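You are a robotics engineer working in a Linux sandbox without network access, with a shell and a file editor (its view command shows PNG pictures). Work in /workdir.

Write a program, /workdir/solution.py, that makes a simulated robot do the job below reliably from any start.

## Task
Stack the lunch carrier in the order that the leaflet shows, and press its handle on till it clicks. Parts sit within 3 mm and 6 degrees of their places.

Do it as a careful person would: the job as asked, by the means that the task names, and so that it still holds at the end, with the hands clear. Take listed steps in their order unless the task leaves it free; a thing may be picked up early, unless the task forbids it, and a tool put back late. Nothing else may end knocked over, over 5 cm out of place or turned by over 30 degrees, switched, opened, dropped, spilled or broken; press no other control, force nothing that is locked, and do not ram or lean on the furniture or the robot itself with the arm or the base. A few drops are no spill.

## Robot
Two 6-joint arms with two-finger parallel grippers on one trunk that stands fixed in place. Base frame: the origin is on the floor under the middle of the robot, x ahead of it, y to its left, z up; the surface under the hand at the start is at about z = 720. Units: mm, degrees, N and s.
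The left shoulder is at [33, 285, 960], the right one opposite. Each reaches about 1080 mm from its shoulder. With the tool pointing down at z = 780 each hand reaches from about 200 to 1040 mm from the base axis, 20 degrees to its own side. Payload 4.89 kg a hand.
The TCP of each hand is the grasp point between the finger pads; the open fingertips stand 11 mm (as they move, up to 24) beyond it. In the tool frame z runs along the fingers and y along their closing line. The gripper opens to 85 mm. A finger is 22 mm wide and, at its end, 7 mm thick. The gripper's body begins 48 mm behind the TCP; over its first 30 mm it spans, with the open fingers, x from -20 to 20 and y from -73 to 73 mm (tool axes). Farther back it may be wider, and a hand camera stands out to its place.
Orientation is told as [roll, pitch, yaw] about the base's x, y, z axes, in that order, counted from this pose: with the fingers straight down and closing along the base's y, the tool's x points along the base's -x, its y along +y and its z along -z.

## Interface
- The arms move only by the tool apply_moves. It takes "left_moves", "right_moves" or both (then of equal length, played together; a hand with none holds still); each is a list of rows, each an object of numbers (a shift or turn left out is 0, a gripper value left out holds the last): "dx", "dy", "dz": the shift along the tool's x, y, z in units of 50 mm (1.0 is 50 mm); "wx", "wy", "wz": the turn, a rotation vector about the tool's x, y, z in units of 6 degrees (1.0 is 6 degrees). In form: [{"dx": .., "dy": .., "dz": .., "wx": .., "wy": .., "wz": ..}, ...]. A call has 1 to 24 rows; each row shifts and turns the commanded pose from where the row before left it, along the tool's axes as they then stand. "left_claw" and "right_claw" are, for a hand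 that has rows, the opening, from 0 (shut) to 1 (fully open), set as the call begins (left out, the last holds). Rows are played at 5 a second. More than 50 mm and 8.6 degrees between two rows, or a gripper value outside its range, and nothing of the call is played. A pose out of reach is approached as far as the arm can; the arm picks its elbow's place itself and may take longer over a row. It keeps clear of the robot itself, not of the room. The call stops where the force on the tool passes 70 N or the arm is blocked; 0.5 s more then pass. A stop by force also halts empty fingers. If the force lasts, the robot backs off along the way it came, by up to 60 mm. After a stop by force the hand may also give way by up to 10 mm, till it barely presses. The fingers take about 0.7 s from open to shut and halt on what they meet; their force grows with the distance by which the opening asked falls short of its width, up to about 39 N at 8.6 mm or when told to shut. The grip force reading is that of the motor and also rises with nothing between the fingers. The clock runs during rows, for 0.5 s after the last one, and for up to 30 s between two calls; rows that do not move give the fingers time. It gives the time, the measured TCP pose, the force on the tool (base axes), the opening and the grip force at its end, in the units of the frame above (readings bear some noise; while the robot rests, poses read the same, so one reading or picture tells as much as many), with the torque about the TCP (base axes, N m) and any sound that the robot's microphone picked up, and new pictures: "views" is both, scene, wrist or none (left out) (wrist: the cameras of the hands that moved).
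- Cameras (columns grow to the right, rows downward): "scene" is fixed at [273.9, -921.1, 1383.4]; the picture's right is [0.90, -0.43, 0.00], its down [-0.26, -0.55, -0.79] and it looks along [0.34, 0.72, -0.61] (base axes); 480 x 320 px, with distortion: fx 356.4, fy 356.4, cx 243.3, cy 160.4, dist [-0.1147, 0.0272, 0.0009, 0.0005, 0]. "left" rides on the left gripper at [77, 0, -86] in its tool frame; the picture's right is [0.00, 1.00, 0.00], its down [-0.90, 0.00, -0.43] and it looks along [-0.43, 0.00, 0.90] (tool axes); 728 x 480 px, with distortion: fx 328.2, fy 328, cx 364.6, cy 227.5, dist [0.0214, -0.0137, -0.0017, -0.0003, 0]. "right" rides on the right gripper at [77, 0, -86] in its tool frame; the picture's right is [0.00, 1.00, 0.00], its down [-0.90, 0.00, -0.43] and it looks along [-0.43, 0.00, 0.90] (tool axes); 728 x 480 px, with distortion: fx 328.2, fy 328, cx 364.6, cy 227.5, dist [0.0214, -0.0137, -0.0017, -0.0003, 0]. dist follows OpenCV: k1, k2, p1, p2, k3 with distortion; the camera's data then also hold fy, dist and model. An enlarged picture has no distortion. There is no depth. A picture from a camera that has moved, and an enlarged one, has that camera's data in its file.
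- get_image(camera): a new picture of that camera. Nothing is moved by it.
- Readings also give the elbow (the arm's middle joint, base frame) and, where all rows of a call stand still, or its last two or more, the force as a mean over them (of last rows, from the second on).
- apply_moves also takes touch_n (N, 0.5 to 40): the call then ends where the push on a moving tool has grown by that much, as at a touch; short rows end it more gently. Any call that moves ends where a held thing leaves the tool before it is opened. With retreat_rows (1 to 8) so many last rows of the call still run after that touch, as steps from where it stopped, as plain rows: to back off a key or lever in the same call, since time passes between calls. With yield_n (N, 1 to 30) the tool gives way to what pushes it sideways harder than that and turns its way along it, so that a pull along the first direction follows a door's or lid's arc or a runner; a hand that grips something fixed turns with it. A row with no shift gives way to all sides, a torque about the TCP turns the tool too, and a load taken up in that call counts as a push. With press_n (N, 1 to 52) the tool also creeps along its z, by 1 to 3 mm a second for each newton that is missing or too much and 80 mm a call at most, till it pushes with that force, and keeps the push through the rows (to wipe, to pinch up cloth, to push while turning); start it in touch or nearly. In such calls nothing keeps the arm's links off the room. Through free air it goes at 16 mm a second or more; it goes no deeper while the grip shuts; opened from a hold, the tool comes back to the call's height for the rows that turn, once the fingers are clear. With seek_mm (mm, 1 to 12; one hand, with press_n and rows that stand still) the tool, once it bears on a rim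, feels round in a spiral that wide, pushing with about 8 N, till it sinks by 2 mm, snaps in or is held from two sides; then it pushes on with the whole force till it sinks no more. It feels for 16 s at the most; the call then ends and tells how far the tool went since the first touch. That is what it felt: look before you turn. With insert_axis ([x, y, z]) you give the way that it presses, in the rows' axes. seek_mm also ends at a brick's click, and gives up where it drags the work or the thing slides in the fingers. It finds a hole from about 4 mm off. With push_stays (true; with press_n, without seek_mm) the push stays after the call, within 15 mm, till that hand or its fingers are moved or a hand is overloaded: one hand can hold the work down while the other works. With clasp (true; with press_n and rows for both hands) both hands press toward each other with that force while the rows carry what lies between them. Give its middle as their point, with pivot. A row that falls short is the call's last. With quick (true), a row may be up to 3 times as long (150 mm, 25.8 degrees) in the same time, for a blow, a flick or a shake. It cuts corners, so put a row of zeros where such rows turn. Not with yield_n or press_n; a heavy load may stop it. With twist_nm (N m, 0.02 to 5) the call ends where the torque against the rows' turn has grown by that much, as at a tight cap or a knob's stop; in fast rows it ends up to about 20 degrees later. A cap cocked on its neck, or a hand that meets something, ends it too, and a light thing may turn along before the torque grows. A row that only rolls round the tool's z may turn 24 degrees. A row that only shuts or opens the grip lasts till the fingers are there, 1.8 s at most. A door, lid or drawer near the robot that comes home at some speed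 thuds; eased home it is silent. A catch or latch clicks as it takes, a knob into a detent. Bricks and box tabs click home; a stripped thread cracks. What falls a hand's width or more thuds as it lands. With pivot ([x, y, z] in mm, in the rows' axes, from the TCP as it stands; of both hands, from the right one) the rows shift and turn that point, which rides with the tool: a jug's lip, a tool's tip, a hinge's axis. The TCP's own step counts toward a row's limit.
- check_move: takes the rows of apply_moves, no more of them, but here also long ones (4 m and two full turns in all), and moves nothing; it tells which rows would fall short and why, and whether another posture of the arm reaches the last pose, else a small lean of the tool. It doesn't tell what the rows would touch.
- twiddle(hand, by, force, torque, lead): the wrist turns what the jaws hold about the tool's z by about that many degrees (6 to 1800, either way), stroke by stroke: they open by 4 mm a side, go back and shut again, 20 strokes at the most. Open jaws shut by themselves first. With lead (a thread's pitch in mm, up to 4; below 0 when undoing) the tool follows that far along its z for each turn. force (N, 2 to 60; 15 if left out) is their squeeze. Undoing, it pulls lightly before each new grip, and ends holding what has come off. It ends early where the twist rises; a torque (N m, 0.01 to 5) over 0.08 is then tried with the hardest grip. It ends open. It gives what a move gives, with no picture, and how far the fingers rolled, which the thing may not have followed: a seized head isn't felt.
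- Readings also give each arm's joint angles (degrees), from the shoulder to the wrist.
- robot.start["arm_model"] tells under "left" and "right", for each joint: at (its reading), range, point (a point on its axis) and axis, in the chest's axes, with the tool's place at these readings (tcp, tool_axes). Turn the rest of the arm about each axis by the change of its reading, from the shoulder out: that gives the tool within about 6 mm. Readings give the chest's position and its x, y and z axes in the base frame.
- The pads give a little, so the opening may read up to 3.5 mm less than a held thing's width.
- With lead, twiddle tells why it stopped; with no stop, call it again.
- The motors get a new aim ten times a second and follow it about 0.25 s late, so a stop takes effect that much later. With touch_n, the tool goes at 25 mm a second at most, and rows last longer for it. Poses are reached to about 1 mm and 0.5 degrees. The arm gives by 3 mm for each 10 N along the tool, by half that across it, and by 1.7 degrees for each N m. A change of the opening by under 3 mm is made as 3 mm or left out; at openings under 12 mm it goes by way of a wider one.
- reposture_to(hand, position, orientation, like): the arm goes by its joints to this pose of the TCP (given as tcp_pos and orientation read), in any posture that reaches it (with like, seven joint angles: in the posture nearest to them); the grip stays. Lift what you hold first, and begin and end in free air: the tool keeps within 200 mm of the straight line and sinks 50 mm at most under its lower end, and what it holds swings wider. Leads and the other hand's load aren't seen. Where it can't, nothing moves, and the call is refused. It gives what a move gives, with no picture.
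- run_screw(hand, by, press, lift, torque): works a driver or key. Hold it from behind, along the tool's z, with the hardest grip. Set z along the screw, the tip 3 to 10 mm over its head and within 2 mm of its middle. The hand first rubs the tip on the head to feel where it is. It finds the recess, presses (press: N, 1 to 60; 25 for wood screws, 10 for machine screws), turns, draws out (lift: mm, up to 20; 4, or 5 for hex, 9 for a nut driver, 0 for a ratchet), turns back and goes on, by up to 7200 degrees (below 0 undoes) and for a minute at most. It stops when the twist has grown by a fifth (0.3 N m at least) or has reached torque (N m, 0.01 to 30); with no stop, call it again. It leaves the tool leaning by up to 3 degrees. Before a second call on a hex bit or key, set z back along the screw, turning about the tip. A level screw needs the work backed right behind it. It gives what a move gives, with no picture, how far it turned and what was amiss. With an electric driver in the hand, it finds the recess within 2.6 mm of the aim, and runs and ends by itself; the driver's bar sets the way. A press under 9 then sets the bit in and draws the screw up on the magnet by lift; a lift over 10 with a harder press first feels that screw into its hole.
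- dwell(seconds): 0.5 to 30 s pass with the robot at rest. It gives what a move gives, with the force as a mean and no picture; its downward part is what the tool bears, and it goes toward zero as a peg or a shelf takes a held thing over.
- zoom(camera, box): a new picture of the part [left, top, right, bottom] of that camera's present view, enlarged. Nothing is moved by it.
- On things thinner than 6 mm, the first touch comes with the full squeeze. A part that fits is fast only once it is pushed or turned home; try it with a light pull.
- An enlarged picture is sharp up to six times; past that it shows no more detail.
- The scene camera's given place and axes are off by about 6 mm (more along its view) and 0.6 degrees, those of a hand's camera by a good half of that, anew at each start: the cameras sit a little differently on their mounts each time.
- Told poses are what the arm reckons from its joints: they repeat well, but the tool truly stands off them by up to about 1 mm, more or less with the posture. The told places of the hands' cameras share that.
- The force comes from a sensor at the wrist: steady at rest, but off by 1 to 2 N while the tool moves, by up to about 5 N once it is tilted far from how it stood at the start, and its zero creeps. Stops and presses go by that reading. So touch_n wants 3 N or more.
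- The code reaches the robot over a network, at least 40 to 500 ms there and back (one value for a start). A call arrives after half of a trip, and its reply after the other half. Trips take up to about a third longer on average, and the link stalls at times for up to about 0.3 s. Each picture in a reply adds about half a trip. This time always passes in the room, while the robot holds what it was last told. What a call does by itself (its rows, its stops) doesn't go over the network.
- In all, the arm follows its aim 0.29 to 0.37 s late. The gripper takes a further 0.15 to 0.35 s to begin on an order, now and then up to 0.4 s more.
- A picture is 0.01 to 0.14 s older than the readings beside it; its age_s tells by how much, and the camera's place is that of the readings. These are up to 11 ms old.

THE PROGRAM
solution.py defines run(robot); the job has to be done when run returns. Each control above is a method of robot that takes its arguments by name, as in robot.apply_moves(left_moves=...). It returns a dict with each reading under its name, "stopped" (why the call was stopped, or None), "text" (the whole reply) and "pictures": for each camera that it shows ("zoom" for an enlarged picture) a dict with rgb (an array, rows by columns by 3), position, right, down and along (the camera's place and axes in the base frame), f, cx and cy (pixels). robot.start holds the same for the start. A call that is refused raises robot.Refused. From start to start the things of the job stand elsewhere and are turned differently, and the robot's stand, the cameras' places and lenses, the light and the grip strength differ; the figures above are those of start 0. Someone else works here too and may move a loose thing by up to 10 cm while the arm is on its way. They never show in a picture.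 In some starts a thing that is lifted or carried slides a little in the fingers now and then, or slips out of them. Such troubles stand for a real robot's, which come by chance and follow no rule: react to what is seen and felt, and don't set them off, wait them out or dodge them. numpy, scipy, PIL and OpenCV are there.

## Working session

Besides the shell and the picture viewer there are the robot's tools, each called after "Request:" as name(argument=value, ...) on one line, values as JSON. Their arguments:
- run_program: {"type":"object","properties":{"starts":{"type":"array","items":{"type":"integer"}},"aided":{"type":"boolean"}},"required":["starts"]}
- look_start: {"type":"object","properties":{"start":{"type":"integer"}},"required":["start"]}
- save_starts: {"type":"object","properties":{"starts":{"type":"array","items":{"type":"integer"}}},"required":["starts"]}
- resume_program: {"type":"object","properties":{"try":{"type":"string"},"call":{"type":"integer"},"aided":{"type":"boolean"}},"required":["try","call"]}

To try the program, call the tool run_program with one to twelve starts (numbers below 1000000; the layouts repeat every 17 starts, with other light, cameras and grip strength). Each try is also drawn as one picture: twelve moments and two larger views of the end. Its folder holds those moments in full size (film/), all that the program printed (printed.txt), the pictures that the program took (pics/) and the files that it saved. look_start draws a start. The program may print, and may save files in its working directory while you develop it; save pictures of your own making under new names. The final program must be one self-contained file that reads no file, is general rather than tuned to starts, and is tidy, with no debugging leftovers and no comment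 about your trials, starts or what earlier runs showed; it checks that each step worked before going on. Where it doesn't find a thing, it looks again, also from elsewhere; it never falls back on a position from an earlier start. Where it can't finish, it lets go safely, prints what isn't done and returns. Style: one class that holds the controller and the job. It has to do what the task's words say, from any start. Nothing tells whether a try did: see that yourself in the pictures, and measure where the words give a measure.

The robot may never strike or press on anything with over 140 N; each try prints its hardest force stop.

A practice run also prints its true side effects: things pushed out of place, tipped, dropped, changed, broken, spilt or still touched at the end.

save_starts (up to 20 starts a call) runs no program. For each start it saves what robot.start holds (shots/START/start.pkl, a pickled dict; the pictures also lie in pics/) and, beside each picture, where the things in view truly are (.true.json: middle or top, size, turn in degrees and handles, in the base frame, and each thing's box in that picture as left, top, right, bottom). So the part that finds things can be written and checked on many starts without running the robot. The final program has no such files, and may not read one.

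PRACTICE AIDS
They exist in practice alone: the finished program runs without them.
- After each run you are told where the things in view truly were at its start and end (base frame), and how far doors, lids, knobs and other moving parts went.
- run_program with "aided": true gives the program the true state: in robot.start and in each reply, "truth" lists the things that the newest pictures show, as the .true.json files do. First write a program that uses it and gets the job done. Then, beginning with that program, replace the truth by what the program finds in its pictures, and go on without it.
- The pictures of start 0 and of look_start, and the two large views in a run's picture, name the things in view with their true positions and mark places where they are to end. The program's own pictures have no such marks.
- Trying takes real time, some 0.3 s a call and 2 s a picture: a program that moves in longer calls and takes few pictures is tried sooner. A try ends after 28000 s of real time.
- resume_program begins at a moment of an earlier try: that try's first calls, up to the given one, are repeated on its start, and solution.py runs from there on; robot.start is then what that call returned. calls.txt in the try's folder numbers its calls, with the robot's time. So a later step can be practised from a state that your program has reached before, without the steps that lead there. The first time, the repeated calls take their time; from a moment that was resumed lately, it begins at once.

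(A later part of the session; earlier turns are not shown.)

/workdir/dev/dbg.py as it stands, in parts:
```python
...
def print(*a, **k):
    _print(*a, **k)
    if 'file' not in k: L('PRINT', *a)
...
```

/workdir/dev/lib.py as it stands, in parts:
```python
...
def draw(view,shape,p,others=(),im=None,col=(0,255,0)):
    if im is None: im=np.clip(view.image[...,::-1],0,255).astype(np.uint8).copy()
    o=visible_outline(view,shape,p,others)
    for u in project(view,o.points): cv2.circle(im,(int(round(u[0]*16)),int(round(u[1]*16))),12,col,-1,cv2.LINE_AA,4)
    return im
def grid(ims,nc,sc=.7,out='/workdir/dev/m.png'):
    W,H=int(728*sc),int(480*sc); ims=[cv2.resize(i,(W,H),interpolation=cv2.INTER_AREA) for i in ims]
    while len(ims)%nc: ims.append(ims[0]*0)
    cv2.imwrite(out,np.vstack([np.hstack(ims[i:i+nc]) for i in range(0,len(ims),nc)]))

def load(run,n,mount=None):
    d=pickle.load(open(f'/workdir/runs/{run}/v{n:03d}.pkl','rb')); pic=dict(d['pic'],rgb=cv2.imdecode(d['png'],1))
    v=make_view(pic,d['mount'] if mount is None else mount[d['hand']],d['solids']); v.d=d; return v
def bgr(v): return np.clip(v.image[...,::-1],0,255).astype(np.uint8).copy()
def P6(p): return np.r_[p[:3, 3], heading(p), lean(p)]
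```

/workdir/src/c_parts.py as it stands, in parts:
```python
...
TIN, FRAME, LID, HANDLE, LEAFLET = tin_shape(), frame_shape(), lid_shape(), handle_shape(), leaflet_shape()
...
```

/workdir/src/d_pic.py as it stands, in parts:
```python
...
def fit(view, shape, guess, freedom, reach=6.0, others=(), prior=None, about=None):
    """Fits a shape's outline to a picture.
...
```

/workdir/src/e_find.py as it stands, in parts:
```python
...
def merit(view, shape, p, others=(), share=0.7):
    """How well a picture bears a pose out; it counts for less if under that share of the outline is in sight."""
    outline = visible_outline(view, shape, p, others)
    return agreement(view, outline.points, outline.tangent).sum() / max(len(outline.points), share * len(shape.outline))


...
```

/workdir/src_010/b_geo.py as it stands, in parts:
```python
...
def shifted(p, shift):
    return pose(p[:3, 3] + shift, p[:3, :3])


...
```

```bash
cd /workdir && cat src/e_find.py src/f_arm.py dev/dbg.py dev/build.sh dev/lib.py
```

```text
# ---------------------------------------------------------------- finding things

ON_TABLE = (20, 20, 1.5, 0.15, 0.15, 10)
PROPPED_UP = (20, 20, 8, 5, 5, 10)
CONVINCING = 0.85


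def edge_field(view):
    """The edge direction at each pixel as a doubled angle, up to 1 long, and 0 where the hand is."""
    if view.field is None:
        image = cv2.GaussianBlur(view.image, (0, 0), 1.0)
        slope = cv2.Sobel(image, -1, 1, 0) + 1j * cv2.Sobel(image, -1, 0, 1)
        slope *= 47 / (image.mean(2, keepdims=True) + 60)
        energy = (np.abs(slope) ** 2).mean(2)
        field = (slope ** 2).mean(2) / (energy + max(4.0, 9 * np.quantile(energy, 0.35)))
        rows, columns = np.mgrid[:image.shape[0]:4, :image.shape[1]:4]
        rays = np.c_[(np.c_[columns.ravel(), rows.ravel()] - view.centre) / view.focal, np.ones(rows.size)]
        free = ~hidden(view.eye, carry(view.camera, 200 * rays), view.solids).reshape(rows.shape)
        field *= np.kron(free, np.ones((4, 4)))[:field.shape[0], :field.shape[1]]
        field[[0, -1]], field[:, [0, -1]] = 0, 0
        view.field = field.astype(np.complex64)
    return view.field


def agreement(view, points, tangents):
    """1 where an edge runs along the tangent at a point, -1 where it runs across, 0 where there is none."""
    pixel = project(view, points)
    way = (project(view, points + tangents) - pixel) @ [1, 1j]
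    index = np.clip(np.rint(pixel), 0, view.size - 1).astype(int)
    return -(edge_field(view)[index[..., 1], index[..., 0]] * np.conj(way) ** 2).real / (np.abs(way) ** 2 + 1e-9)


def match_template(view, template, spots, yaw):
    """How well the picture's edges follow a template at each of the spots."""
    template = moved_outline(template, standing(0, 0, yaw, 0))
    parts = np.array_split(spots[:, None], len(spots) // 2000 + 1)
    return np.concatenate([agreement(view, part + template[:, :3], template[:, 3:6]).mean(1) for part in parts])


def merit(view, shape, p, others=(), share=0.7):
    """How well a picture bears a pose out; it counts for less if under that share of the outline is in sight."""
    outline = visible_outline(view, shape, p, others)
    return agreement(view, outline.points, outline.tangent).sum() / max(len(outline.points), share * len(shape.outline))


def rated_fit(view, shape, starts, freedom, reach, others=(), share=0.7, spin=False, **options):
    """The best of the fits from several starts, with its merit and whether that is good enough.

    A round outline fits at any turn, so with spin all turns about the thing's own axis are tried as well.
    """
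    def rated(start):
        result = fit(view, shape, start, freedom, reach, others, **options)
        result.merit = merit(view, shape, result.pose, others, share)
        result.good = result.merit > shape.least_merit
        return result

    best = rated(starts[0])
    for start in starts[1:]:
        if best.merit < CONVINCING:
            best = max(best, rated(start), key=lambda result: result.merit)
    if spin and shape.marks is not None and 0.3 < best.merit < CONVINCING:
        turns = (best.pose @ standing(0, 0, yaw, 0) for yaw in np.arange(-90, 90, 0.75))
        spun = rated(max(turns, key=lambda p: merit(view, shape, p, others, share=2)))
        if spun.merit > best.merit + 0.02:
            return spun
    return best


def spots_in(low, high, z, step):
    x, y = np.meshgrid(np.arange(low[0], high[0] + step, step), np.arange(low[1], high[1] + step, step))
    return np.c_[x.ravel(), y.ravel(), np.full(x.size, z)]


def best_places(view, template, spots, yaws, count, least):
    """The best matches of a template that lie apart from each other, as poses."""
    if not len(spots):
        return []
    scores = np.zeros((len(yaws), len(spots)))
    for row, yaw in zip(scores, yaws):
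        likely = np.argsort(-match_template(view, template[::4], spots, yaw))[:max(1500, len(spots) // 12)]
        row[likely] = match_template(view, template, spots[likely], yaw)
    best, found = scores.max(0), []
    while len(found) < count and best.max() > least:
        i = best.argmax()
        found.append(pose(spots[i], turn(yaws[scores[:, i].argmax()] * Z)))
        best[np.linalg.norm(spots - spots[i], axis=1) < 30] = 0
    return found


def best_turns(view, shape, place, count=2):
    """The turns about a place at which a shape's marks show best."""
    if shape.marks is None:
        return [place]
    spots, yaws = spots_in(place[:2, 3] - 2, place[:2, 3] + 2, place[2, 3], 2), np.arange(0, 180, 1.5)
    scores, found = np.array([match_template(view, shape.marks, spots, yaw).max() for yaw in yaws]), []
    for _ in range(count):
        yaw = yaws[scores.argmax()]
        found.append(place @ pose(rotation=turn(yaw * Z)))
        scores[np.abs(wrapped(yaws - yaw, 180)) < 10] = -1
    return found


def hue_saturation(view, rgb):
    """Hue and saturation of colours, with the cast of the picture's grey parts taken out."""
    sample = view.image[::6, ::6].reshape(-1, 3)
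    grey = np.median(sample[sample.min(1) >= np.median(sample.min(1))], 0)
    balanced = (rgb * (grey.mean() / grey) / 255).astype(np.float32)
    hsv = cv2.cvtColor(balanced.reshape(-1, 1, 3), cv2.COLOR_RGB2HSV).reshape(rgb.shape)
    return hsv[..., 0], hsv[..., 1]


def seen_colours(views, p, points):
    """Hue, saturation and brightness at those of a thing's points that are in sight."""
    points, found = carry(p, points), [np.zeros((0, 3))]
    for view in views:
        seen = points[in_picture(view, points) & ~hidden(view.eye, points, view.solids)]
        if len(seen):
            rgb = colours(view, seen)
            found.append(np.c_[(*hue_saturation(view, rgb), rgb.mean(1))])
    return np.vstack(found)


def tin_colour(views, p):
    ears = [[x, y, 47.5] for x in (-72, -66, 66, 72) for y in (-10.5, 10.5)]
    hue, saturation, _ = seen_colours(views, p, ears).T
    for name, wanted in HUES.items():
        if len(hue) and np.mean((np.abs(wrapped(hue - wanted)) < 20) & (saturation > 0.35)) >= 0.6:
            return name
    return None


def looks_like_lid(views, p):
    knob = seen_colours(views, p, ring(31, 4, 6)[:, :3])
    top = seen_colours(views, p, ring(11, 40, 12)[:, :3])
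    return len(knob) > 0 and len(top) > 0 and np.median(top[:, 1]) < 0.3 and \
        np.median(knob[:, 2]) < 0.7 * np.median(top[:, 2])


def is_wood(hue, saturation):
    return (np.abs(wrapped(hue - 14)) < 22) & (saturation > 0.22)


def guesses(view, shape, low, high, taken, level):
    """Poses at which a shape may rest at a level between two corners, clear of the taken solids."""
    def spots(z, step):
        grid = spots_in(low, high, z, step)
        return grid[in_picture(view, grid, -20) & (distances(grid + 10 * Z, taken) > 5)]

    if shape is LEAFLET:
        return best_places(view, shape.coarse, spots(level, 4), np.arange(-9, 10, 1.5), 2, 0.12)
    if shape is not HANDLE:
        places = best_places(view, shape.coarse, spots(level, 2.5), [0], 4, 0.2)
        return [p for place in places for p in best_turns(view, shape, place)]
    found = []
    for rests in ([np.eye(4)], [HANDLE_ON_ITS_SIDE, HALF_TURN @ HANDLE_ON_ITS_SIDE]):
        height = carry(rests[0], GRIP_HEIGHT * Z)[2]
        grid = spots(level + height, 2.5)
        if len(grid):
            grid = grid[is_wood(*hue_saturation(view, colours(view, grid, 2)))]
        for place in best_places(view, shape.coarse, grid, np.arange(0, 180, 4), 2, 0.3):
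            found += [shifted(place, -height * Z) @ rest for rest in rests]
    return found


def search(views, shape, low, high, others=(), freedom=ON_TABLE, level=TABLE):
    """Fits of a shape in the pictures, the best first, each with the view that shows it."""
    found = []
    for view in views:
        for guess in guesses(view, shape, low, high, others, level):
            found.append(rated_fit(view, shape, [guess], freedom, 5.0, others))
    return sorted(found, key=lambda result: -result.merit)


def is_thing(name, result):
    """Whether a fit shows the thing of that name."""
    if name in HUES:
        return result.good and tin_colour([result.view], result.pose) == name
    return result.good and (name != "lid" or looks_like_lid([result.view], result.pose))


def leaflet_order(view, leaflet):
    """The tins' colours from the bottom up in the leaflet's drawing of the finished carrier, or None."""
    grid = spots_in([28, 14], [76, 100], 0, 1.0)
    points = carry(leaflet @ LEAFLET_FACE, grid)
    hue, saturation = hue_saturation(view, colours(view, points))
    heights = {}
    for name, wanted in HUES.items():
        band = (np.abs(wrapped(hue - wanted)) < 18) & (saturation > 0.45) & in_picture(view, points)
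        if band.sum() < 300 or np.std(grid[band, 1]) > 14:
            return None
        heights[name] = np.median(grid[band, 1])
    order = sorted(heights, key=heights.get)
    return order if min(np.diff([heights[name] for name in order])) > 14 else None


def solve_mount(sightings):
    """The camera mount that makes the sightings of one standing tin agree, and their worst disagreement."""
    first = sightings[0].pose
    weights = [np.linalg.inv(np.linalg.cholesky(
        np.linalg.inv(s.information + 1e-3 * np.eye(6)) + np.diag([0.25] * 3 + [0.05] * 3) ** 2)) for s in sightings]

    def errors(x):
        mount, tin = nudged(np.eye(4), x[:6]), standing(x[6], x[7], x[8], TABLE + x[9])
        return [difference(s.view.told @ mount @ inverse(s.view.camera) @ s.pose, tin) for s in sightings]

    def residuals(x):
        return np.r_[np.concatenate([w @ e for w, e in zip(weights, errors(x))]),
                     x[:6] / [3, 3, 8, 0.5, 0.5, 0.5], x[9] / 0.7]

    x = least_squares(residuals, np.r_[np.zeros(6), first[:2, 3], heading(first), 0], loss="soft_l1", f_scale=2).x
    return nudged(np.eye(4), x[:6]), max(np.linalg.norm(e[:3]) for e in errors(x))


# ---------------------------------------------------------------- arms and grips

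JOINTS = [0, 1, 3, 4, 5, 6]
JOINT_MARGIN = np.array([5, 5, 14, 5, 5, 7])


def arm_links(model, angles):
    """The tool's pose and the joints' points and axes, in the base frame."""
    chain, points, axes = model.chest, [], []
    for point, axis, change in zip(model.points, model.axes, angles - model.at):
        points.append(carry(chain, point))
        axes.append(chain[:3, :3] @ axis)
        rotation = cv2.Rodrigues(axis * np.radians(change))[0]
        chain = chain @ pose(point - rotation @ point, rotation)
    return chain @ model.tool, np.array(points), np.array(axes)


def arm_angles(model, goal, angles, unwind=False):
    """Joint angles for a tool pose, followed from the given ones; None if it is out of reach."""
    angles = np.array(angles, float)
    for _ in range(30):
        tool, points, axes = arm_links(model, angles)
        error = difference(goal, tool) * [1, 1, 1, 4, 4, 4]
        if np.linalg.norm(error) < 0.5:
            if unwind:
                angles[5] = wrapped(angles[5])
            inside = (angles > model.low + JOINT_MARGIN).all() and (angles < model.high - JOINT_MARGIN).all()
            return angles if inside and 22 < angles[4] < 158 else None
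        jacobian = np.c_[np.radians(np.cross(axes, tool[:3, 3] - points)), 4 * axes].T
        step = np.linalg.solve(jacobian.T @ jacobian + 0.01 * np.eye(6), jacobian.T @ error)
        angles += step * min(1, 25 / np.abs(step).max())
        angles[2] = max(angles[2], 6)
    return None


def hand_spheres(opening):
    """Rows of centre and radius that cover the hand, its camera and the wrist, in the tool frame."""
    tip, half = fingertip(opening), opening / 2
    rows = [[0, 0, -85, 38], [0, 0, -125, 42], [0, 0, -180, 48], [0, 0, -240, 55],
            [80, 0, -98, 30], [50, 0, -120, 25]]
    for side in (1, -1):
        rows += [[6, side * (half + 4), tip - 5, 5], [-6, side * (half + 4), tip - 5, 5],
                 [0, side * (half + 6), tip - 22, 11], [0, side * (half + 10), tip - 45, 16],
                 [0, side * (38 + half / 3), -58, 23], [0, side * 35, -85, 25]]
    return np.array(rows, float)


def body_points(name):
    points = SHAPES[name].outline[::6, :3]
    return np.vstack([points, ring(0, 53, 16)[:, :3]]) if name != "handle" else points


def path_between(start, goal, step, turn_step=7.0, long_way=False):
    """Poses along a straight line, with the turn about the vertical taken the short or the long way."""
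    change = Rotation.from_matrix(goal[:3, :3] @ start[:3, :3].T).as_quat()
    yaw = wrapped(np.degrees(2 * np.arctan2(change[2], change[3])))
    tilt = turn_vector(turn(-yaw * Z) @ goal[:3, :3] @ start[:3, :3].T)
    if long_way:
        yaw -= np.copysign(360, yaw)
    shift = goal[:3, 3] - start[:3, 3]
    count = int(np.ceil(max(np.linalg.norm(shift) / step, np.hypot(yaw, np.linalg.norm(tilt)) / turn_step, 1)))
    return [pose(start[:3, 3] + t * shift, turn(t * yaw * Z) @ turn(t * tilt) @ start[:3, :3])
            for t in np.arange(1, count + 1) / count]


def grips_for(name, lying=False, anyhow=False):
    """Ways to hold a part: the tool's pose in the part's frame, the opening before and the width held.

    With anyhow, grips that only serve to bring the part to a better place are included.
    """
    if name in HUES:
        ways = [(standing(0, 0, angle + end, 0) @ pose([TIN_WALL, 0, TIN_HEIGHT + 8], turn(flip * Z) @ FINGERS_DOWN),
                 22, (2.0, 8.5), abs(angle - 90))
                for angle, end, flip in product((90, 65, 115, 38, 142) if anyhow else (90,), (0, 180), (90, -90))]
    elif name == "lid":
        ways = [(pose(41 * Z, turn(yaw * Z) @ FINGERS_DOWN), 46, (20, 27), 0) for yaw in range(0, 360, 30)]
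    elif lying:
        ways = [(pose([36 * end, 15, CROSSBAR_HEIGHT], np.c_[facing * X, facing * Z, -Y]), 14, (0.8, 6.5), 0)
                for end, facing in product((1, -1), (1, -1)) if anyhow or end == facing]
        ways += [(pose([STRAP_OFFSET * end, 20, 18], np.c_[facing * Z, -facing * X, -Y]), 28, (12, 20), 60)
                 for end, facing in product((1, -1), (1, -1)) if anyhow]
    else:
        ways = [(pose([x, 0, GRIP_HEIGHT], turn(yaw * Z) @ turn(roll * X) @ FINGERS_DOWN) @ pose(-11 * Z), 40, (15, 22),
                 abs(x) + 3 * abs(roll))
                for x, roll in (product((0, 28, -28), (0, 20, -20)) if anyhow else [(0, 0)]) for yaw in (0, 180)]
    tilts = (0, 20, -20, 32, -32) if anyhow else (0, 20, -20) if lying else (0,)
    return [Record(tool=tool @ pose(21 * Z, turn(tilt * Y)) @ pose(-21 * Z), cost=cost + 5 * abs(tilt),
                   opening=opening, width=width, rest=HANDLE_ON_ITS_SIDE if lying else np.eye(4))
            for tilt, (tool, opening, width, cost) in product(tilts, ways)]




import pickle, time, traceback
np.set_printoptions(precision=2, suppress=True, linewidth=170)
_J = LunchCarrierJob
_view, _play, _fit, _solve, _ident = _J.view, _J.play, fit, solve_mount, _J.identify
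_log = open('log.txt', 'w'); _n = [0]; _truth = {}
def L(*a): print(*a, file=_log, flush=True)
def _name(t):
    return t['name'].split()[0] if 'tin' in t['name'] else t['name'].split()[-1]
def _tr(r):
    for t in r.get('truth') or []: _truth[_name(t)] = t
def view(self, hand, picture):
    v = _view(self, hand, picture); _n[0] += 1; v.n = _n[0]; _tr(_last[0])
    if SAVE:
        pickle.dump(dict(pic={k: x for k, x in picture.items() if k != 'rgb'}, png=cv2.imencode('.jpg', picture['rgb'], [1, 98])[1], mount=self.mount[hand], solids=v.of_load.solids, hand=hand, tool=self.tool(hand), things=dict(self.things), stacked=dict(self.stacked),
                     load={h: (l.name, l.offset) if l else None for h, l in self.load.items()}, truth=_last[0].get('truth')), open(f'v{v.n:03d}.pkl', 'wb'))
    L(f'VIEW {v.n} {hand} t={self.now["clock"]} by', traceback.extract_stack()[-3].name, traceback.extract_stack()[-4].name)
    return v
def play(self, hand, path, **o):
    st = [f.name for f in traceback.extract_stack()[-4:-1]]
    try: return _play(self, hand, path, **o)
    finally:
        r = self.now; e = difference(self.tool(hand), path[-1])
        L(f'  t={r["clock"]} {hand[0]} {"/".join(st)} n={len(path)}', r[hand + '_tcp_pos'], r[hand + '_orientation'], 'err %.1f %.2f' % (np.linalg.norm(e[:3]), np.linalg.norm(e[3:])), 'F', r[hand + '_wrist_force'], 'w', r[hand + '_gripper_width'], {k: x for k, x in o.items()} or '', (r['stopped'] or '')[:170], r.get('heard') or '')
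def P6(p): return np.r_[p[:3, 3], heading(p), lean(p)]
def fit(view, shape, guess, *a, **k):
    r = _fit(view, shape, guess, *a, **k); who = traceback.extract_stack()[-2].name
    if who == 'line_up': L('    straps sup %.2f n %d' % (r.support, len(visible_outline(view, shape, r.pose, a[2]).points)), 'radial %.2f' % (inverse(guess) @ r.pose)[0, 3], 'at', P6(r.pose))
    return r
_rated = rated_fit
def rated_fit(view, shape, starts, *a, **k):
    r = _rated(view, shape, starts, *a, **k); who = traceback.extract_stack()[-2].name
    if who == 'refit': who = traceback.extract_stack()[-3].name
    if who != 'search':
        L('    fit', who, [n for n in ('red', 'lid', 'handle', 'frame', 'leaflet') if SHAPES[n] is shape] or 'carrier', 'merit %.2f' % r.merit, 'd', difference(r.pose, starts[0]), 'at', P6(r.pose))
    return r
def solve_mount(s):
    m, d = _solve(s); L('MOUNT', difference(m, np.eye(4)), 'dis %.2f' % d, len(s)); return m, d
def identify(self, names, views, *a, **k):
    t = time.time(); f = _ident(self, names, views, *a, **k)
    for n in names:
        T = _truth.get(n); L('  IDENT', n, P6(self.things[n]) if n in f else 'MISSING', max(round(float(merit(v, self.shapes[n], self.things[n], self.solids([n]))), 2) for v in views) if n in f else '', (T['centre'], T['yaw'], T['tilt']) if T else '')
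    L('  cpu %.1f' % (time.time() - t)); return f
_J.view, _J.play, _J.identify = view, play, identify
_print = print
def print(*a, **k):
    _print(*a, **k)
    if 'file' not in k: L('PRINT', *a)
_run = run
_last = [{}]
class _Proxy:
    def __init__(s, r): s._r = r; s.start = r.start; s.Refused = r.Refused
    def __getattr__(s, k):
        f = getattr(s._r, k)
        def g(**kw):
            _last[0] = f(**kw); return _last[0]
        return g
def run(robot):
    _tr(robot.start)
    try: _run(_Proxy(robot))
    finally: L('CPU total', time.process_time())
#!/bin/bash
cd /workdir; cat src/[a-z]_*.py > solution.py
if [ "$1" != final ]; then echo "SAVE=${1:-1}" >> solution.py; cat dev/dbg.py >> solution.py; [ -n "$2" ] && cat "$2" >> solution.py; fi
python3 -m py_compile solution.py && wc -l solution.py
import glob,pickle,json,sys,time
exec(''.join(open(f).read() for f in sorted(glob.glob('/workdir/src/[a-f]_*.py'))))
np.set_printoptions(precision=2,suppress=True,linewidth=170)
def draw(view,shape,p,others=(),im=None,col=(0,255,0)):
    if im is None: im=np.clip(view.image[...,::-1],0,255).astype(np.uint8).copy()
    o=visible_outline(view,shape,p,others)
    for u in project(view,o.points): cv2.circle(im,(int(round(u[0]*16)),int(round(u[1]*16))),12,col,-1,cv2.LINE_AA,4)
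    return im
def grid(ims,nc,sc=.7,out='/workdir/dev/m.png'):
    W,H=int(728*sc),int(480*sc); ims=[cv2.resize(i,(W,H),interpolation=cv2.INTER_AREA) for i in ims]
    while len(ims)%nc: ims.append(ims[0]*0)
    cv2.imwrite(out,np.vstack([np.hstack(ims[i:i+nc]) for i in range(0,len(ims),nc)]))

def load(run,n,mount=None):
    d=pickle.load(open(f'/workdir/runs/{run}/v{n:03d}.pkl','rb')); pic=dict(d['pic'],rgb=cv2.imdecode(d['png'],1))
    v=make_view(pic,d['mount'] if mount is None else mount[d['hand']],d['solids']); v.d=d; return v
def bgr(v): return np.clip(v.image[...,::-1],0,255).astype(np.uint8).copy()
def P6(p): return np.r_[p[:3, 3], heading(p), lean(p)]
```

```bash
cd /workdir && cat runs/013_start22/printed.txt; cut -c1-220 runs/013_start22/log.txt | head -120; ls runs/013_start22 runs/013_start22/pics | head -120
```

```text
Not done, as not found: lid, leaflet, frame, handle. Still to fit: red, yellow, blue, lid, handle.
  t=2.4 r make_way/park/travel n=8 [429.9, -520.0, 1060.0] [0.0, 0.0, -0.1] err 0.1 0.10 F [-0.1, 0.3, 0.3] w 85.3   
  t=4.9 l get_bearings/survey/travel n=8 [499.1, 69.9, 1095.3] [0.1, 7.9, 0.1] err 1.0 0.17 F [0.5, -0.2, -0.4] w 0.0 {'left_claw': 0.0}  
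VIEW 1 left t=4.9 by survey get_bearings
  t=7.9 l get_bearings/survey/travel n=9 [680.4, 200.1, 1095.3] [0.1, 7.9, 0.1] err 0.5 0.17 F [-0.2, -0.3, -0.2] w 0.0 {'left_claw': 0.0}  
VIEW 2 left t=7.9 by survey get_bearings
  t=12.0 l make_way/park/travel n=14 [430.3, 520.0, 1059.5] [0.0, 0.0, 0.0] err 0.6 0.00 F [0.1, -0.1, -0.1] w 0.0   
  t=14.2 r get_bearings/survey/travel n=7 [499.7, -409.7, 1094.5] [0.1, 7.9, 0.0] err 0.7 0.14 F [0.8, -0.1, 0.0] w 0.0 {'right_claw': 0.0}  
VIEW 3 right t=14.2 by survey get_bearings
  t=17.2 r get_bearings/survey/travel n=9 [679.8, -540.2, 1094.9] [0.1, 7.9, 0.0] err 0.3 0.14 F [0.8, 0.3, 0.5] w 0.0 {'right_claw': 0.0}  
VIEW 4 right t=17.2 by survey get_bearings
  t=20.2 r get_bearings/survey/travel n=9 [799.5, -369.7, 1095.2] [0.0, 7.9, 0.0] err 0.6 0.10 F [0.9, -0.2, 0.1] w 0.0 {'right_claw': 0.0}  
VIEW 5 right t=20.2 by survey get_bearings
  IDENT red [ 619.85 -296.93  725.14  118.22    0.43] 0.92 ([623.0, -291.0, 747.0], 118.0, 0)
  IDENT yellow [ 836.24 -454.3   727.83   22.67    0.21] 0.9 ([840.0, -448.0, 747.0], -158.0, 0)
  IDENT blue MISSING  ([903.0, 203.0, 747.0], 42.0, 0)
  cpu 3.9
  t=26.8 r <genexpr>/calibrate/travel n=12 [575.1, -307.4, 1032.9] [-0.1, 0.1, 12.5] err 0.9 0.20 F [0.7, -0.5, 0.0] w 85.0 {'right_claw': 1.0}  
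VIEW 6 right t=26.8 by look_at calibrate
  t=30.8 r <genexpr>/calibrate/travel n=13 [481.3, -278.8, 1037.1] [0.0, 5.0, 87.3] err 0.5 0.05 F [-0.1, 0.0, 0.5] w 85.0 {'right_claw': 1.0}  
VIEW 7 right t=30.8 by look_at calibrate
  t=34.4 r <genexpr>/calibrate/travel n=11 [475.7, -388.5, 1034.4] [-0.2, -22.0, 32.5] err 0.5 0.20 F [-0.5, 0.6, 0.3] w 85.0 {'right_claw': 1.0}  
VIEW 8 right t=34.4 by look_at calibrate
  t=39.2 r <genexpr>/calibrate/travel n=17 [623.4, -441.0, 1030.5] [0.1, 13.9, -12.5] err 0.2 0.19 F [0.8, -0.4, 0.2] w 85.0 {'right_claw': 1.0}  
VIEW 9 right t=39.2 by look_at calibrate
  t=44.2 r <genexpr>/calibrate/travel n=18 [616.9, -282.3, 1036.6] [-0.1, -4.9, -77.7] err 0.5 0.15 F [-0.1, -0.5, 0.4] w 85.0 {'right_claw': 1.0}  
VIEW 10 right t=44.2 by look_at calibrate
MOUNT [ 3.81  2.56 10.01  0.27  0.12  0.07] dis 0.48 5
  t=48.2 r make_way/park/travel n=13 [430.2, -520.0, 1060.5] [-0.1, 0.1, 0.0] err 0.5 0.14 F [0.1, 0.1, -0.4] w 85.0   
  t=55.4 l <genexpr>/calibrate/travel n=26 [578.4, -164.6, 1037.1] [0.3, 5.0, 23.0] err 0.7 0.30 F [-0.2, -0.1, 0.1] w 85.3 {'left_claw': 1.0}  
VIEW 11 left t=55.4 by look_at calibrate
  t=59.0 l <genexpr>/calibrate/travel n=11 [475.8, -206.5, 1034.8] [-0.1, -22.2, -31.9] err 1.0 0.23 F [0.6, 0.4, -0.1] w 85.3 {'left_claw': 1.0}  
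VIEW 12 left t=59.0 by look_at calibrate
  t=64.3 l get_bearings/survey/travel n=15 [560.0, 250.1, 1094.8] [-0.1, 8.0, -0.3] err 0.2 0.30 F [-0.2, -0.6, -0.4] w 0.0 {'left_claw': 0.0}  
VIEW 13 left t=64.3 by survey get_bearings
  t=68.0 l get_bearings/survey/travel n=12 [640.6, -70.0, 1095.0] [-0.1, 8.2, 49.9] err 0.6 0.24 F [0.1, -0.1, 0.0] w 0.0 {'left_claw': 0.0}  
VIEW 14 left t=68.0 by survey get_bearings
  t=72.4 l get_bearings/survey/travel n=16 [759.9, 160.5, 1095.1] [-0.1, 8.0, -49.9] err 0.5 0.15 F [-0.1, -0.1, 0.0] w 0.0 {'left_claw': 0.0}  
VIEW 15 left t=72.4 by survey get_bearings
  t=76.9 l make_way/park/travel n=16 [429.4, 519.8, 1060.3] [-0.1, -0.2, -0.2] err 0.7 0.30 F [0.0, -0.2, -0.2] w 0.0   
  t=79.2 r get_bearings/survey/travel n=7 [560.3, -590.3, 1095.3] [0.2, 8.0, 0.0] err 0.5 0.20 F [0.0, 0.0, 0.4] w 0.0 {'right_claw': 0.0}  
VIEW 16 right t=79.2 by survey get_bearings
  t=82.8 r get_bearings/survey/travel n=12 [639.8, -269.5, 1095.4] [0.1, 8.0, 49.9] err 0.7 0.15 F [-0.5, -0.3, 0.4] w 0.0 {'right_claw': 0.0}  
VIEW 17 right t=82.8 by survey get_bearings
  t=87.2 r get_bearings/survey/travel n=16 [760.4, -500.3, 1095.0] [0.2, 8.0, -50.1] err 0.5 0.24 F [0.3, 0.2, -0.5] w 0.0 {'right_claw': 0.0}  
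VIEW 18 right t=87.2 by survey get_bearings
  IDENT red [ 623.96 -293.14  717.5   118.37    0.04] 0.94 ([623.0, -291.0, 747.0], 118.0, 0)
  IDENT yellow [ 839.57 -449.84  718.13   22.34    0.13] 0.9 ([840.0, -448.0, 747.0], -158.0, 0)
  IDENT blue [908.1  208.13 718.21  41.73   0.46] 0.9 ([903.0, 203.0, 747.0], 42.0, 0)
  cpu 31.2
  t=98.0 r make_way/park/travel n=12 [430.9, -520.1, 1059.0] [0.2, 0.1, 0.1] err 1.3 0.24 F [-0.5, -0.4, 0.1] w 0.0   
  t=103.3 l <genexpr>/calibrate/travel n=22 [861.1, 220.3, 1036.1] [0.1, 0.0, -13.8] err 1.3 0.26 F [-0.1, 0.1, 0.2] w 85.3 {'left_claw': 1.0}  
VIEW 19 left t=103.3 by look_at calibrate
  t=108.6 l <genexpr>/calibrate/travel n=19 [792.7, 287.0, 1030.2] [-0.4, 5.0, 60.8] err 0.5 0.42 F [0.0, -0.3, 0.0] w 85.3 {'left_claw': 1.0}  
VIEW 20 left t=108.6 by look_at calibrate
  t=113.4 l <genexpr>/calibrate/travel n=17 [732.7, 189.0, 1035.4] [0.1, -22.1, 5.9] err 0.7 0.14 F [0.3, 0.6, 0.8] w 85.3 {'left_claw': 1.0}  
VIEW 21 left t=113.4 by look_at calibrate
  t=119.0 l <genexpr>/calibrate/travel n=19 [578.2, -158.5, 1038.2] [0.0, 4.7, 23.5] err 0.6 0.34 F [0.1, -0.2, 0.2] w 85.3 {'left_claw': 1.0}  
VIEW 22 left t=119.0 by look_at calibrate
  t=122.6 l <genexpr>/calibrate/travel n=11 [473.7, -200.7, 1034.3] [-0.1, -22.0, -31.6] err 0.2 0.09 F [1.0, 0.4, 0.0] w 85.3 {'left_claw': 1.0}  
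VIEW 23 left t=122.6 by look_at calibrate
  t=128.1 l get_bearings/survey/travel n=19 [449.9, 159.5, 1094.8] [-0.1, 8.0, 90.1] err 0.5 0.15 F [0.6, -0.4, 0.0] w 0.0 {'left_claw': 0.0}  
VIEW 24 left t=128.1 by survey get_bearings
  t=135.3 l get_bearings/survey/travel n=26 [700.4, -20.1, 1095.4] [-0.2, 8.2, -89.9] err 0.6 0.31 F [-0.4, 0.1, 0.2] w 0.0 {'left_claw': 0.0}  
VIEW 25 left t=135.3 by survey get_bearings
  t=139.6 l get_bearings/survey/travel n=15 [559.9, -109.5, 1094.6] [-0.1, 7.8, -0.1] err 0.6 0.24 F [0.3, -0.3, -0.1] w 0.0 {'left_claw': 0.0}  
VIEW 26 left t=139.6 by survey get_bearings
  t=144.8 l make_way/park/travel n=20 [431.0, 520.1, 1059.2] [-0.1, 0.1, -0.2] err 1.3 0.24 F [0.2, -0.4, 0.0] w 0.0   
  t=148.7 r get_bearings/survey/travel n=15 [450.7, -499.9, 1095.6] [0.1, 8.0, 90.1] err 0.9 0.13 F [-0.8, -0.1, -0.2] w 0.0 {'right_claw': 0.0}  
VIEW 27 right t=148.7 by survey get_bearings
  t=156.0 r get_bearings/survey/travel n=26 [700.6, -320.4, 1094.9] [-0.2, 7.9, -90.0] err 0.7 0.22 F [0.0, 0.5, 0.5] w 0.0 {'right_claw': 0.0}  
VIEW 28 right t=156.0 by survey get_bearings
  t=160.3 r get_bearings/survey/travel n=15 [560.0, -231.0, 1094.6] [0.1, 7.7, 0.1] err 1.1 0.33 F [0.6, -0.4, 0.4] w 0.0 {'right_claw': 0.0}  
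VIEW 29 right t=160.3 by survey get_bearings
  IDENT red [ 623.96 -293.14  717.5   118.37    0.04] 0.94 ([623.0, -291.0, 747.0], 118.0, 0)
  IDENT yellow [ 838.78 -447.56  718.13   22.37    0.16] 0.9 ([840.0, -448.0, 747.0], -158.0, 0)
  IDENT blue [908.1  208.13 718.21  41.73   0.46] 0.9 ([903.0, 203.0, 747.0], 42.0, 0)
  cpu 23.8
  t=174.3 r make_way/park/travel n=11 [430.6, -520.1, 1060.1] [0.0, 0.0, 0.1] err 0.6 0.10 F [-0.2, 0.4, 0.3] w 0.0   
  t=179.7 l <genexpr>/calibrate/travel n=22 [861.1, 219.2, 1035.6] [0.0, 0.0, -14.1] err 0.6 0.06 F [0.4, 0.0, -0.2] w 85.3 {'left_claw': 1.0}  
VIEW 30 left t=179.7 by look_at calibrate
  t=184.9 l <genexpr>/calibrate/travel n=19 [793.2, 286.7, 1030.1] [-0.1, 5.1, 60.9] err 0.4 0.15 F [0.3, -0.2, 0.0] w 85.3 {'left_claw': 1.0}  
VIEW 31 left t=184.9 by look_at calibrate
  t=189.7 l <genexpr>/calibrate/travel n=17 [732.9, 189.3, 1035.2] [0.2, -22.0, 6.0] err 0.7 0.22 F [0.8, 0.7, 0.4] w 85.3 {'left_claw': 1.0}  
VIEW 32 left t=189.7 by look_at calibrate
  t=195.4 l <genexpr>/calibrate/travel n=19 [577.4, -158.1, 1038.9] [0.0, 5.0, 23.1] err 0.8 0.24 F [0.3, -0.1, -0.3] w 85.3 {'left_claw': 1.0}  
VIEW 33 left t=195.4 by look_at calibrate
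  t=198.9 l <genexpr>/calibrate/travel n=11 [473.4, -200.7, 1034.5] [0.3, -22.1, -31.6] err 0.2 0.34 F [1.3, 0.5, 0.0] w 85.3 {'left_claw': 1.0}  
VIEW 34 left t=198.9 by look_at calibrate
PRINT Not done, as not found: lid, leaflet, frame, handle. Still to fit: red, yellow, blue, lid, handle.
  t=206.9 l run/park/travel n=27 [430.4, 520.0, 1058.7] [-0.2, -0.1, -0.1] err 1.4 0.25 F [0.4, -0.1, 0.0] w 85.3   
CPU total 28.803147408
runs/013_start22:
calls.txt
film
film.png
log.txt
pics
printed.txt
solution.py
v001.pkl
v002.pkl
v003.pkl
v004.pkl
v005.pkl
v006.pkl
v007.pkl
v008.pkl
v009.pkl
v010.pkl
v011.pkl
v012.pkl
v013.pkl
v014.pkl
v015.pkl
v016.pkl
v017.pkl
v018.pkl
v019.pkl
v020.pkl
v021.pkl
v022.pkl
v023.pkl
v024.pkl
v025.pkl
v026.pkl
v027.pkl
v028.pkl
v029.pkl
v030.pkl
v031.pkl
v032.pkl
v033.pkl
v034.pkl

runs/013_start22/pics:
000_left.json
000_left.png
000_right.json
000_right.png
000_scene.json
000_scene.png
003_left.json
003_left.png
006_left.json
006_left.png
010_right.json
010_right.png
013_right.json
013_right.png
015_right.json
015_right.png
018_zoom.json
018_zoom.png
020_zoom.json
020_zoom.png
023_zoom.json
023_zoom.png
025_zoom.json
025_zoom.png
028_zoom.json
028_zoom.png
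034_zoom.json
034_zoom.png
036_zoom.json
036_zoom.png
040_left.json
040_left.png
042_left.json
042_left.png
045_left.json
045_left.png
049_right.json
049_right.png
051_right.json
051_right.png
054_right.json
054_right.png
059_zoom.json
059_zoom.png
061_zoom.json
061_zoom.png
064_zoom.json
064_zoom.png
067_zoom.json
067_zoom.png
069_zoom.json
069_zoom.png
072_left.json
072_left.png
076_left.json
076_left.png
078_left.json
078_left.png
082_right.json
082_right.png
086_right.json
086_right.png
088_right.json
088_right.png
092_zoom.json
092_zoom.png
095_zoom.json
095_zoom.png
097_zoom.json
097_zoom.png
100_zoom.json
100_zoom.png
102_zoom.json
102_zoom.png
```

```bash
cd /workdir && cat > dev/q8.py <<'E'
exec(open('/workdir/dev/lib.py').read())
ims=[]
for n,name in ((11,'red'),(12,'red'),(19,'blue'),(20,'blue'),(21,'blue'),(15,'blue')):
    v=load('013_start22',n); g=v.d['things'].get(name)
    if g is None: ims.append(bgr(v)); continue
    fits=[fit(v,TIN,shifted(g,d*v.camera[:3,2]),(15,15,15,3,3,5),9.0) for d in (0,-10,10)]
    print(n,[ (round(f.support,2),P6(f.pose)) for f in fits])
    r=max(fits,key=lambda r:r.support); print('  merit',merit(v,TIN,r.pose))
    ims.append(draw(v,TIN,r.pose))
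grid(ims,3,.7)
E
python3 dev/q8.py
```

```text
11 [(0.2, array([ 621.78, -298.55,  713.8 ,  120.22,    2.71])), (0.2, array([ 615.76, -300.4 ,  726.66,  117.91,    1.7 ])), (0.29, array([ 628.78, -293.88,  703.  ,  115.55,    4.17]))]
  merit 0.1869949955119939
12 [(0.26, array([ 623.45, -292.26,  719.33,  120.11,    7.12])), (0.28, array([ 627.37, -293.35,  715.98,  118.21,    1.28])), (0.27, array([ 630.52, -296.7 ,  711.61,  121.69,    6.84]))]
  merit 0.2364889381673598
19 [(0.86, array([906.19, 210.86, 715.19,  42.19,   1.21])), (0.86, array([906.18, 210.86, 715.2 ,  42.19,   1.2 ])), (0.86, array([906.2 , 210.86, 715.19,  42.19,   1.22]))]
  merit 0.9200013896104589
20 [(0.24, array([912.57, 210.39, 697.46,  39.77,   1.99])), (0.2, array([914.92, 206.93, 713.55,  41.39,   2.73])), (0.29, array([907.67, 212.84, 695.44,  42.68,   5.26]))]
  merit 0.2629568413001286
21 [(0.88, array([904.01, 211.66, 716.51,  42.27,   0.79])), (0.88, array([904.01, 211.66, 716.52,  42.27,   0.79])), (0.54, array([911.55, 213.  , 709.47,  43.53,   3.43]))]
  merit 0.9036131717554661
```

View /workdir/dev/m.png

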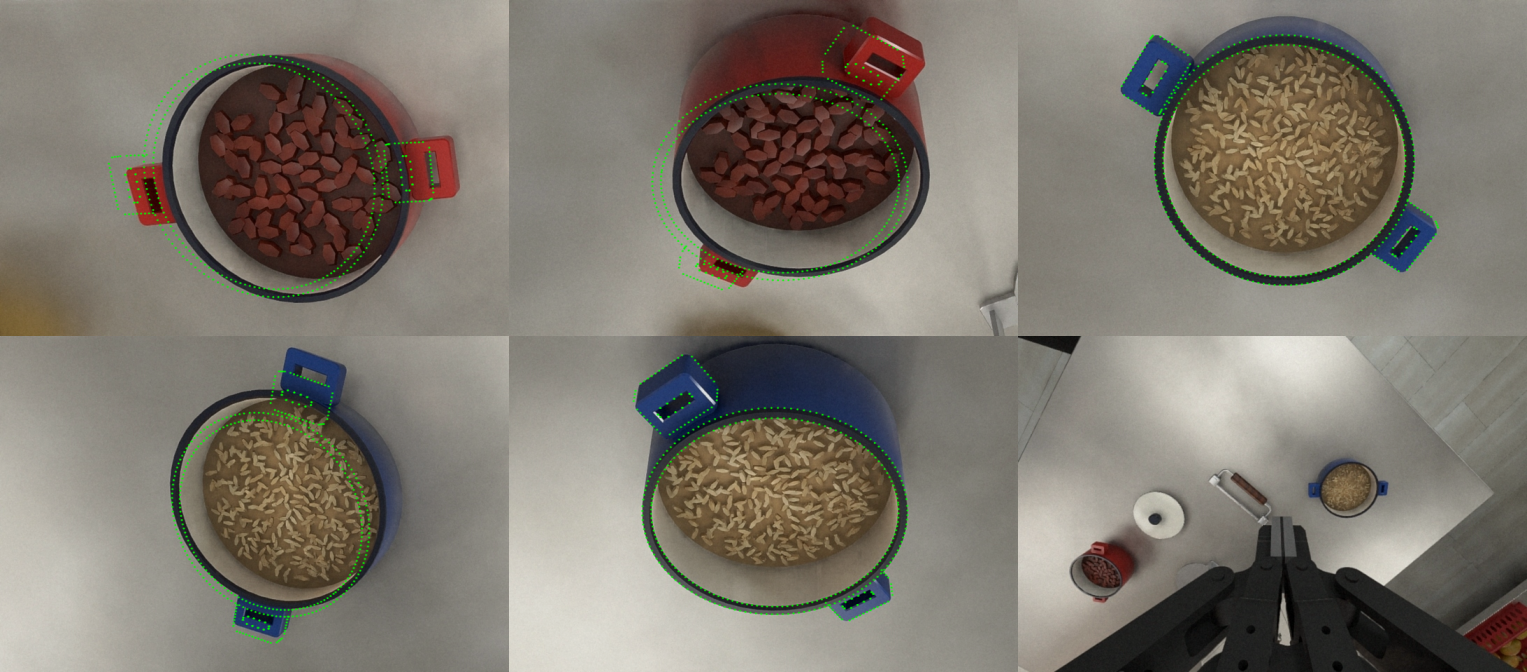

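```bash
cd /workdir && cat dev/stats.py; python3 dev/stats.py 013; python3 dev/stats.py 012; for r in runs/013_*; do echo $r; cat $r/printed.txt; done; grep -h MOUNT runs/01[23]*/log.txt
```

```text
import re,sys,glob
for d in sorted(sum((glob.glob(f'/workdir/runs/{a}*') for a in sys.argv[1:]),[])):
    t=open(d+'/log.txt').read().splitlines(); out=[]; cur=[]
    for i,l in enumerate(t):
        if 'by line_up hover' in l: cur=['H']; out.append(cur)
        elif 'by line_up put_on' in l: cur.append('L')
        elif 'sight_carrier' in l and l.startswith('VIEW'): cur.append('S')
        m=re.search(r"fit measure_load \['(\w+)'\] merit (\S+)",l)
        if m and 'line_up' in t[i-1] and len(cur)==1: cur.insert(0,m[1][:3]+m[2][1:])
    press=[re.search(r"press_n': (\d+)",l)[1]+('snap' if 'snap' in l else '') for l in t if 'press_n' in l]
    print(d.split('/')[-1],' '.join(''.join(c) for c in out),press,[l for l in t if 'MOUNT' in l and float(l.split()[-2])>1.5],t[-1])
013_start14 red.90HL red.89HL red.88HLL lid.86HL han.76HL ['15', '30snap'] [] CPU total 71.497917348
013_start17 red.85HL red.88HL red.86HL lid.91HL han.75HL ['15', '30snap'] [] CPU total 61.076404476
013_start18 red.87HL red.87HL red.86HL lid.84HL han.71HLL ['15snap'] [] CPU total 63.452036018
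013_start19 red.88HL red.89HL red.89HL lid.85HL han.72HL ['15snap'] [] CPU total 63.769637273
013_start20 red.80HL red.85HL red.81HL lid.88HL han.78HLLLLL ['15snap'] [] CPU total 83.408367097
013_start21 red.84HL red.92HL red.87HL lid.86HL han.76HL ['15', '30snap'] [] CPU total 152.401606915
013_start22  [] [] CPU total 28.803147408
013_start23 red.84HL red.85HL red.83HL lid.92HL han.78HLL ['15', '30snap'] [] CPU total 110.883224136
013_start24 red.88HL red.86HL red.87HL lid.85HL han.74HL ['15', '30snap'] [] CPU total 100.389774313
013_start9 red.87HL red.88HL red.88HL lid.82HL han.75HL ['15', '30snap'] [] CPU total 79.86083419
012_start10 HL HL HL HL HL ['15', '30snap'] [] CPU total 73.628401977
012_start11 HL HL HL HL HL ['15snap'] [] CPU total 52.680403256
012_start12 HL HL HL HL HL ['15snap'] [] CPU total 103.289464185
012_start13 HL HL HL HL HLLL ['15snap'] [] CPU total 64.58840208
012_start14 HL HL HL HL HLLLLLL HLLLLLL HLLLLLL HLLLLL ['15', '30snap'] [] CPU total 104.806879007
012_start15 HL HL HL HL HL ['15snap'] [] CPU total 55.433351763
012_start16 HL HL HL HL HL ['15snap'] [] CPU total 87.501415518
012_start8 HL HL HL HL HL ['15snap'] [] CPU total 53.579377635
012_start9 HL HL HL HL HL HL ['15', '30snap'] [] CPU total 66.962092073
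runs/013_start14
Trouble: the handle slipped out of the right hand.
Trouble: the handle slipped out of the right hand.
Done: red, blue, yellow, lid, handle are stacked, and the handle holds.
runs/013_start17
Done: red, blue, yellow, lid, handle are stacked, and the handle holds.
runs/013_start18
Done: red, blue, yellow, lid, handle are stacked, and the handle holds.
runs/013_start19
Trouble: the handle slipped out of the right hand.
Done: red, blue, yellow, lid, handle are stacked, and the handle holds.
runs/013_start20
Trouble: the blue is no longer where it was.
Done: red, blue, yellow, lid, handle are stacked, and the handle holds.
runs/013_start21
Trouble: the blue is no longer where it was.
Trouble: the blue slipped out of the left hand.
Trouble: the yellow slipped out of the right hand.
Trouble: the lid slipped out of the right hand.
Trouble: the handle slipped out of the right hand.
Done: red, blue, yellow, lid, handle are stacked, and the handle holds.
runs/013_start22
Not done, as not found: lid, leaflet, frame, handle. Still to fit: red, yellow, blue, lid, handle.
runs/013_start23
Trouble: the red is no longer where it was.
Trouble: the red slipped out of the right hand.
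Trouble: the blue slipped out of the right hand.
Trouble: the blue slipped out of the right hand.
Trouble: the blue slipped out of the right hand.
Trouble: the lid slipped out of the right hand.
Trouble: the lid slipped out of the right hand.
Trouble: the handle slipped out of the right hand.
Trouble: the handle slipped out of the right hand.
Trouble: the handle slipped out of the left hand.
Done: red, blue, yellow, lid, handle are stacked, and the handle holds.
runs/013_start24
Trouble: the blue is no longer where it was.
Trouble: the right hand has no free way to [ 474. -100.  803.].
Done: red, blue, yellow, lid, handle are stacked, and the handle holds.
runs/013_start9
Trouble: the handle slipped out of the left hand.
Trouble: the handle slipped out of the left hand.
Trouble: the handle slipped out of the left hand.
Trouble: the handle slipped out of the right hand.
Trouble: the handle slipped out of the right hand.
Done: red, blue, yellow, lid, handle are stacked, and the handle holds.
MOUNT [-1.93  3.67 -6.79  0.57 -0.15  0.01] dis 0.81 5
MOUNT [-0.82  3.09 -6.92  0.41 -0.2  -0.04] dis 0.80 5
MOUNT [-1.63  1.    2.02  0.46 -0.04  0.23] dis 0.84 5
MOUNT [ 0.78  0.62  5.83  0.12 -0.12 -0.07] dis 0.68 5
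MOUNT [ 0.35 -1.3  -0.17  0.23  0.23  0.36] dis 0.68 5
MOUNT [-3.88 -0.81  5.54  0.23  0.1  -0.23] dis 0.82 4
MOUNT [-0.52  0.55  5.05  0.3  -0.05  0.85] dis 0.56 5
MOUNT [-0.73  1.96  2.2   0.17 -0.18  0.05] dis 0.79 5
MOUNT [ 7.8   0.53 -0.26  0.21 -0.42  0.4 ] dis 0.53 4
MOUNT [-1.85  0.64  4.16  0.2   0.1   0.34] dis 0.87 5
MOUNT [-3.96  2.02  7.83  0.18  0.09 -0.33] dis 0.69 4
MOUNT [-3.43  2.86  3.01 -0.1   0.24  0.02] dis 0.83 5
MOUNT [-5.45  1.09 14.43  0.17  0.04  0.22] dis 0.45 5
MOUNT [-0.25  4.64 -2.93  0.2   0.57 -0.08] dis 0.81 3
MOUNT [ 4.45 -1.04 11.98  0.07  0.04  0.21] dis 0.57 5
MOUNT [ 1.54  0.8   6.05 -0.09  0.12  0.01] dis 0.81 4
MOUNT [ 0.18  2.96  5.39  0.27 -0.02  0.33] dis 0.62 5
MOUNT [ 1.95 -0.78 10.8   0.24  0.06  0.39] dis 0.67 5
MOUNT [ 7.06  0.64 -0.07  0.23 -0.27  0.26] dis 0.51 5
MOUNT [-1.91  0.88  3.87  0.21  0.12  0.36] dis 0.87 5
MOUNT [-0.6  -2.36  1.34  0.11 -0.04  0.1 ] dis 0.60 5
MOUNT [-4.27  2.31  4.09  0.21 -0.09  0.16] dis 0.83 3
MOUNT [ 1.59 -0.57 -5.05  0.17  0.07 -0.22] dis 0.72 5
MOUNT [-2.15 -0.94 -1.82 -0.21 -0.34  0.14] dis 0.58 4
MOUNT [-0.24  0.93  8.27  0.12  0.04 -0.02] dis 0.62 5
MOUNT [-0.82  1.13  3.82  0.52  0.34  0.16] dis 0.57 4
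MOUNT [1.66 0.15 5.43 0.15 0.22 0.94] dis 1.29 5
MOUNT [-2.76  3.31 -6.58  0.41 -0.17 -0.11] dis 0.83 5
MOUNT [-0.12 -2.78 13.07 -0.02  0.13  0.09] dis 0.56 5
MOUNT [ 0.93  1.33 -2.13  0.39  0.52 -0.14] dis 0.91 3
MOUNT [ 3.81  2.56 10.01  0.27  0.12  0.07] dis 0.48 5
MOUNT [-0.42  0.85 -5.68  0.35  0.14  0.34] dis 0.48 5
MOUNT [2.96 2.44 2.37 0.19 0.17 0.23] dis 0.58 5
MOUNT [-1.07  1.66  3.76  0.25 -0.16  0.2 ] dis 0.62 5
MOUNT [-1.4   3.31  2.3   0.29  0.57  0.1 ] dis 1.11 3
MOUNT [ 0.09  3.11  5.44  0.3  -0.    0.35] dis 0.57 5
MOUNT [ 1.68 -0.63 10.55  0.24  0.09  0.3 ] dis 0.63 5
```

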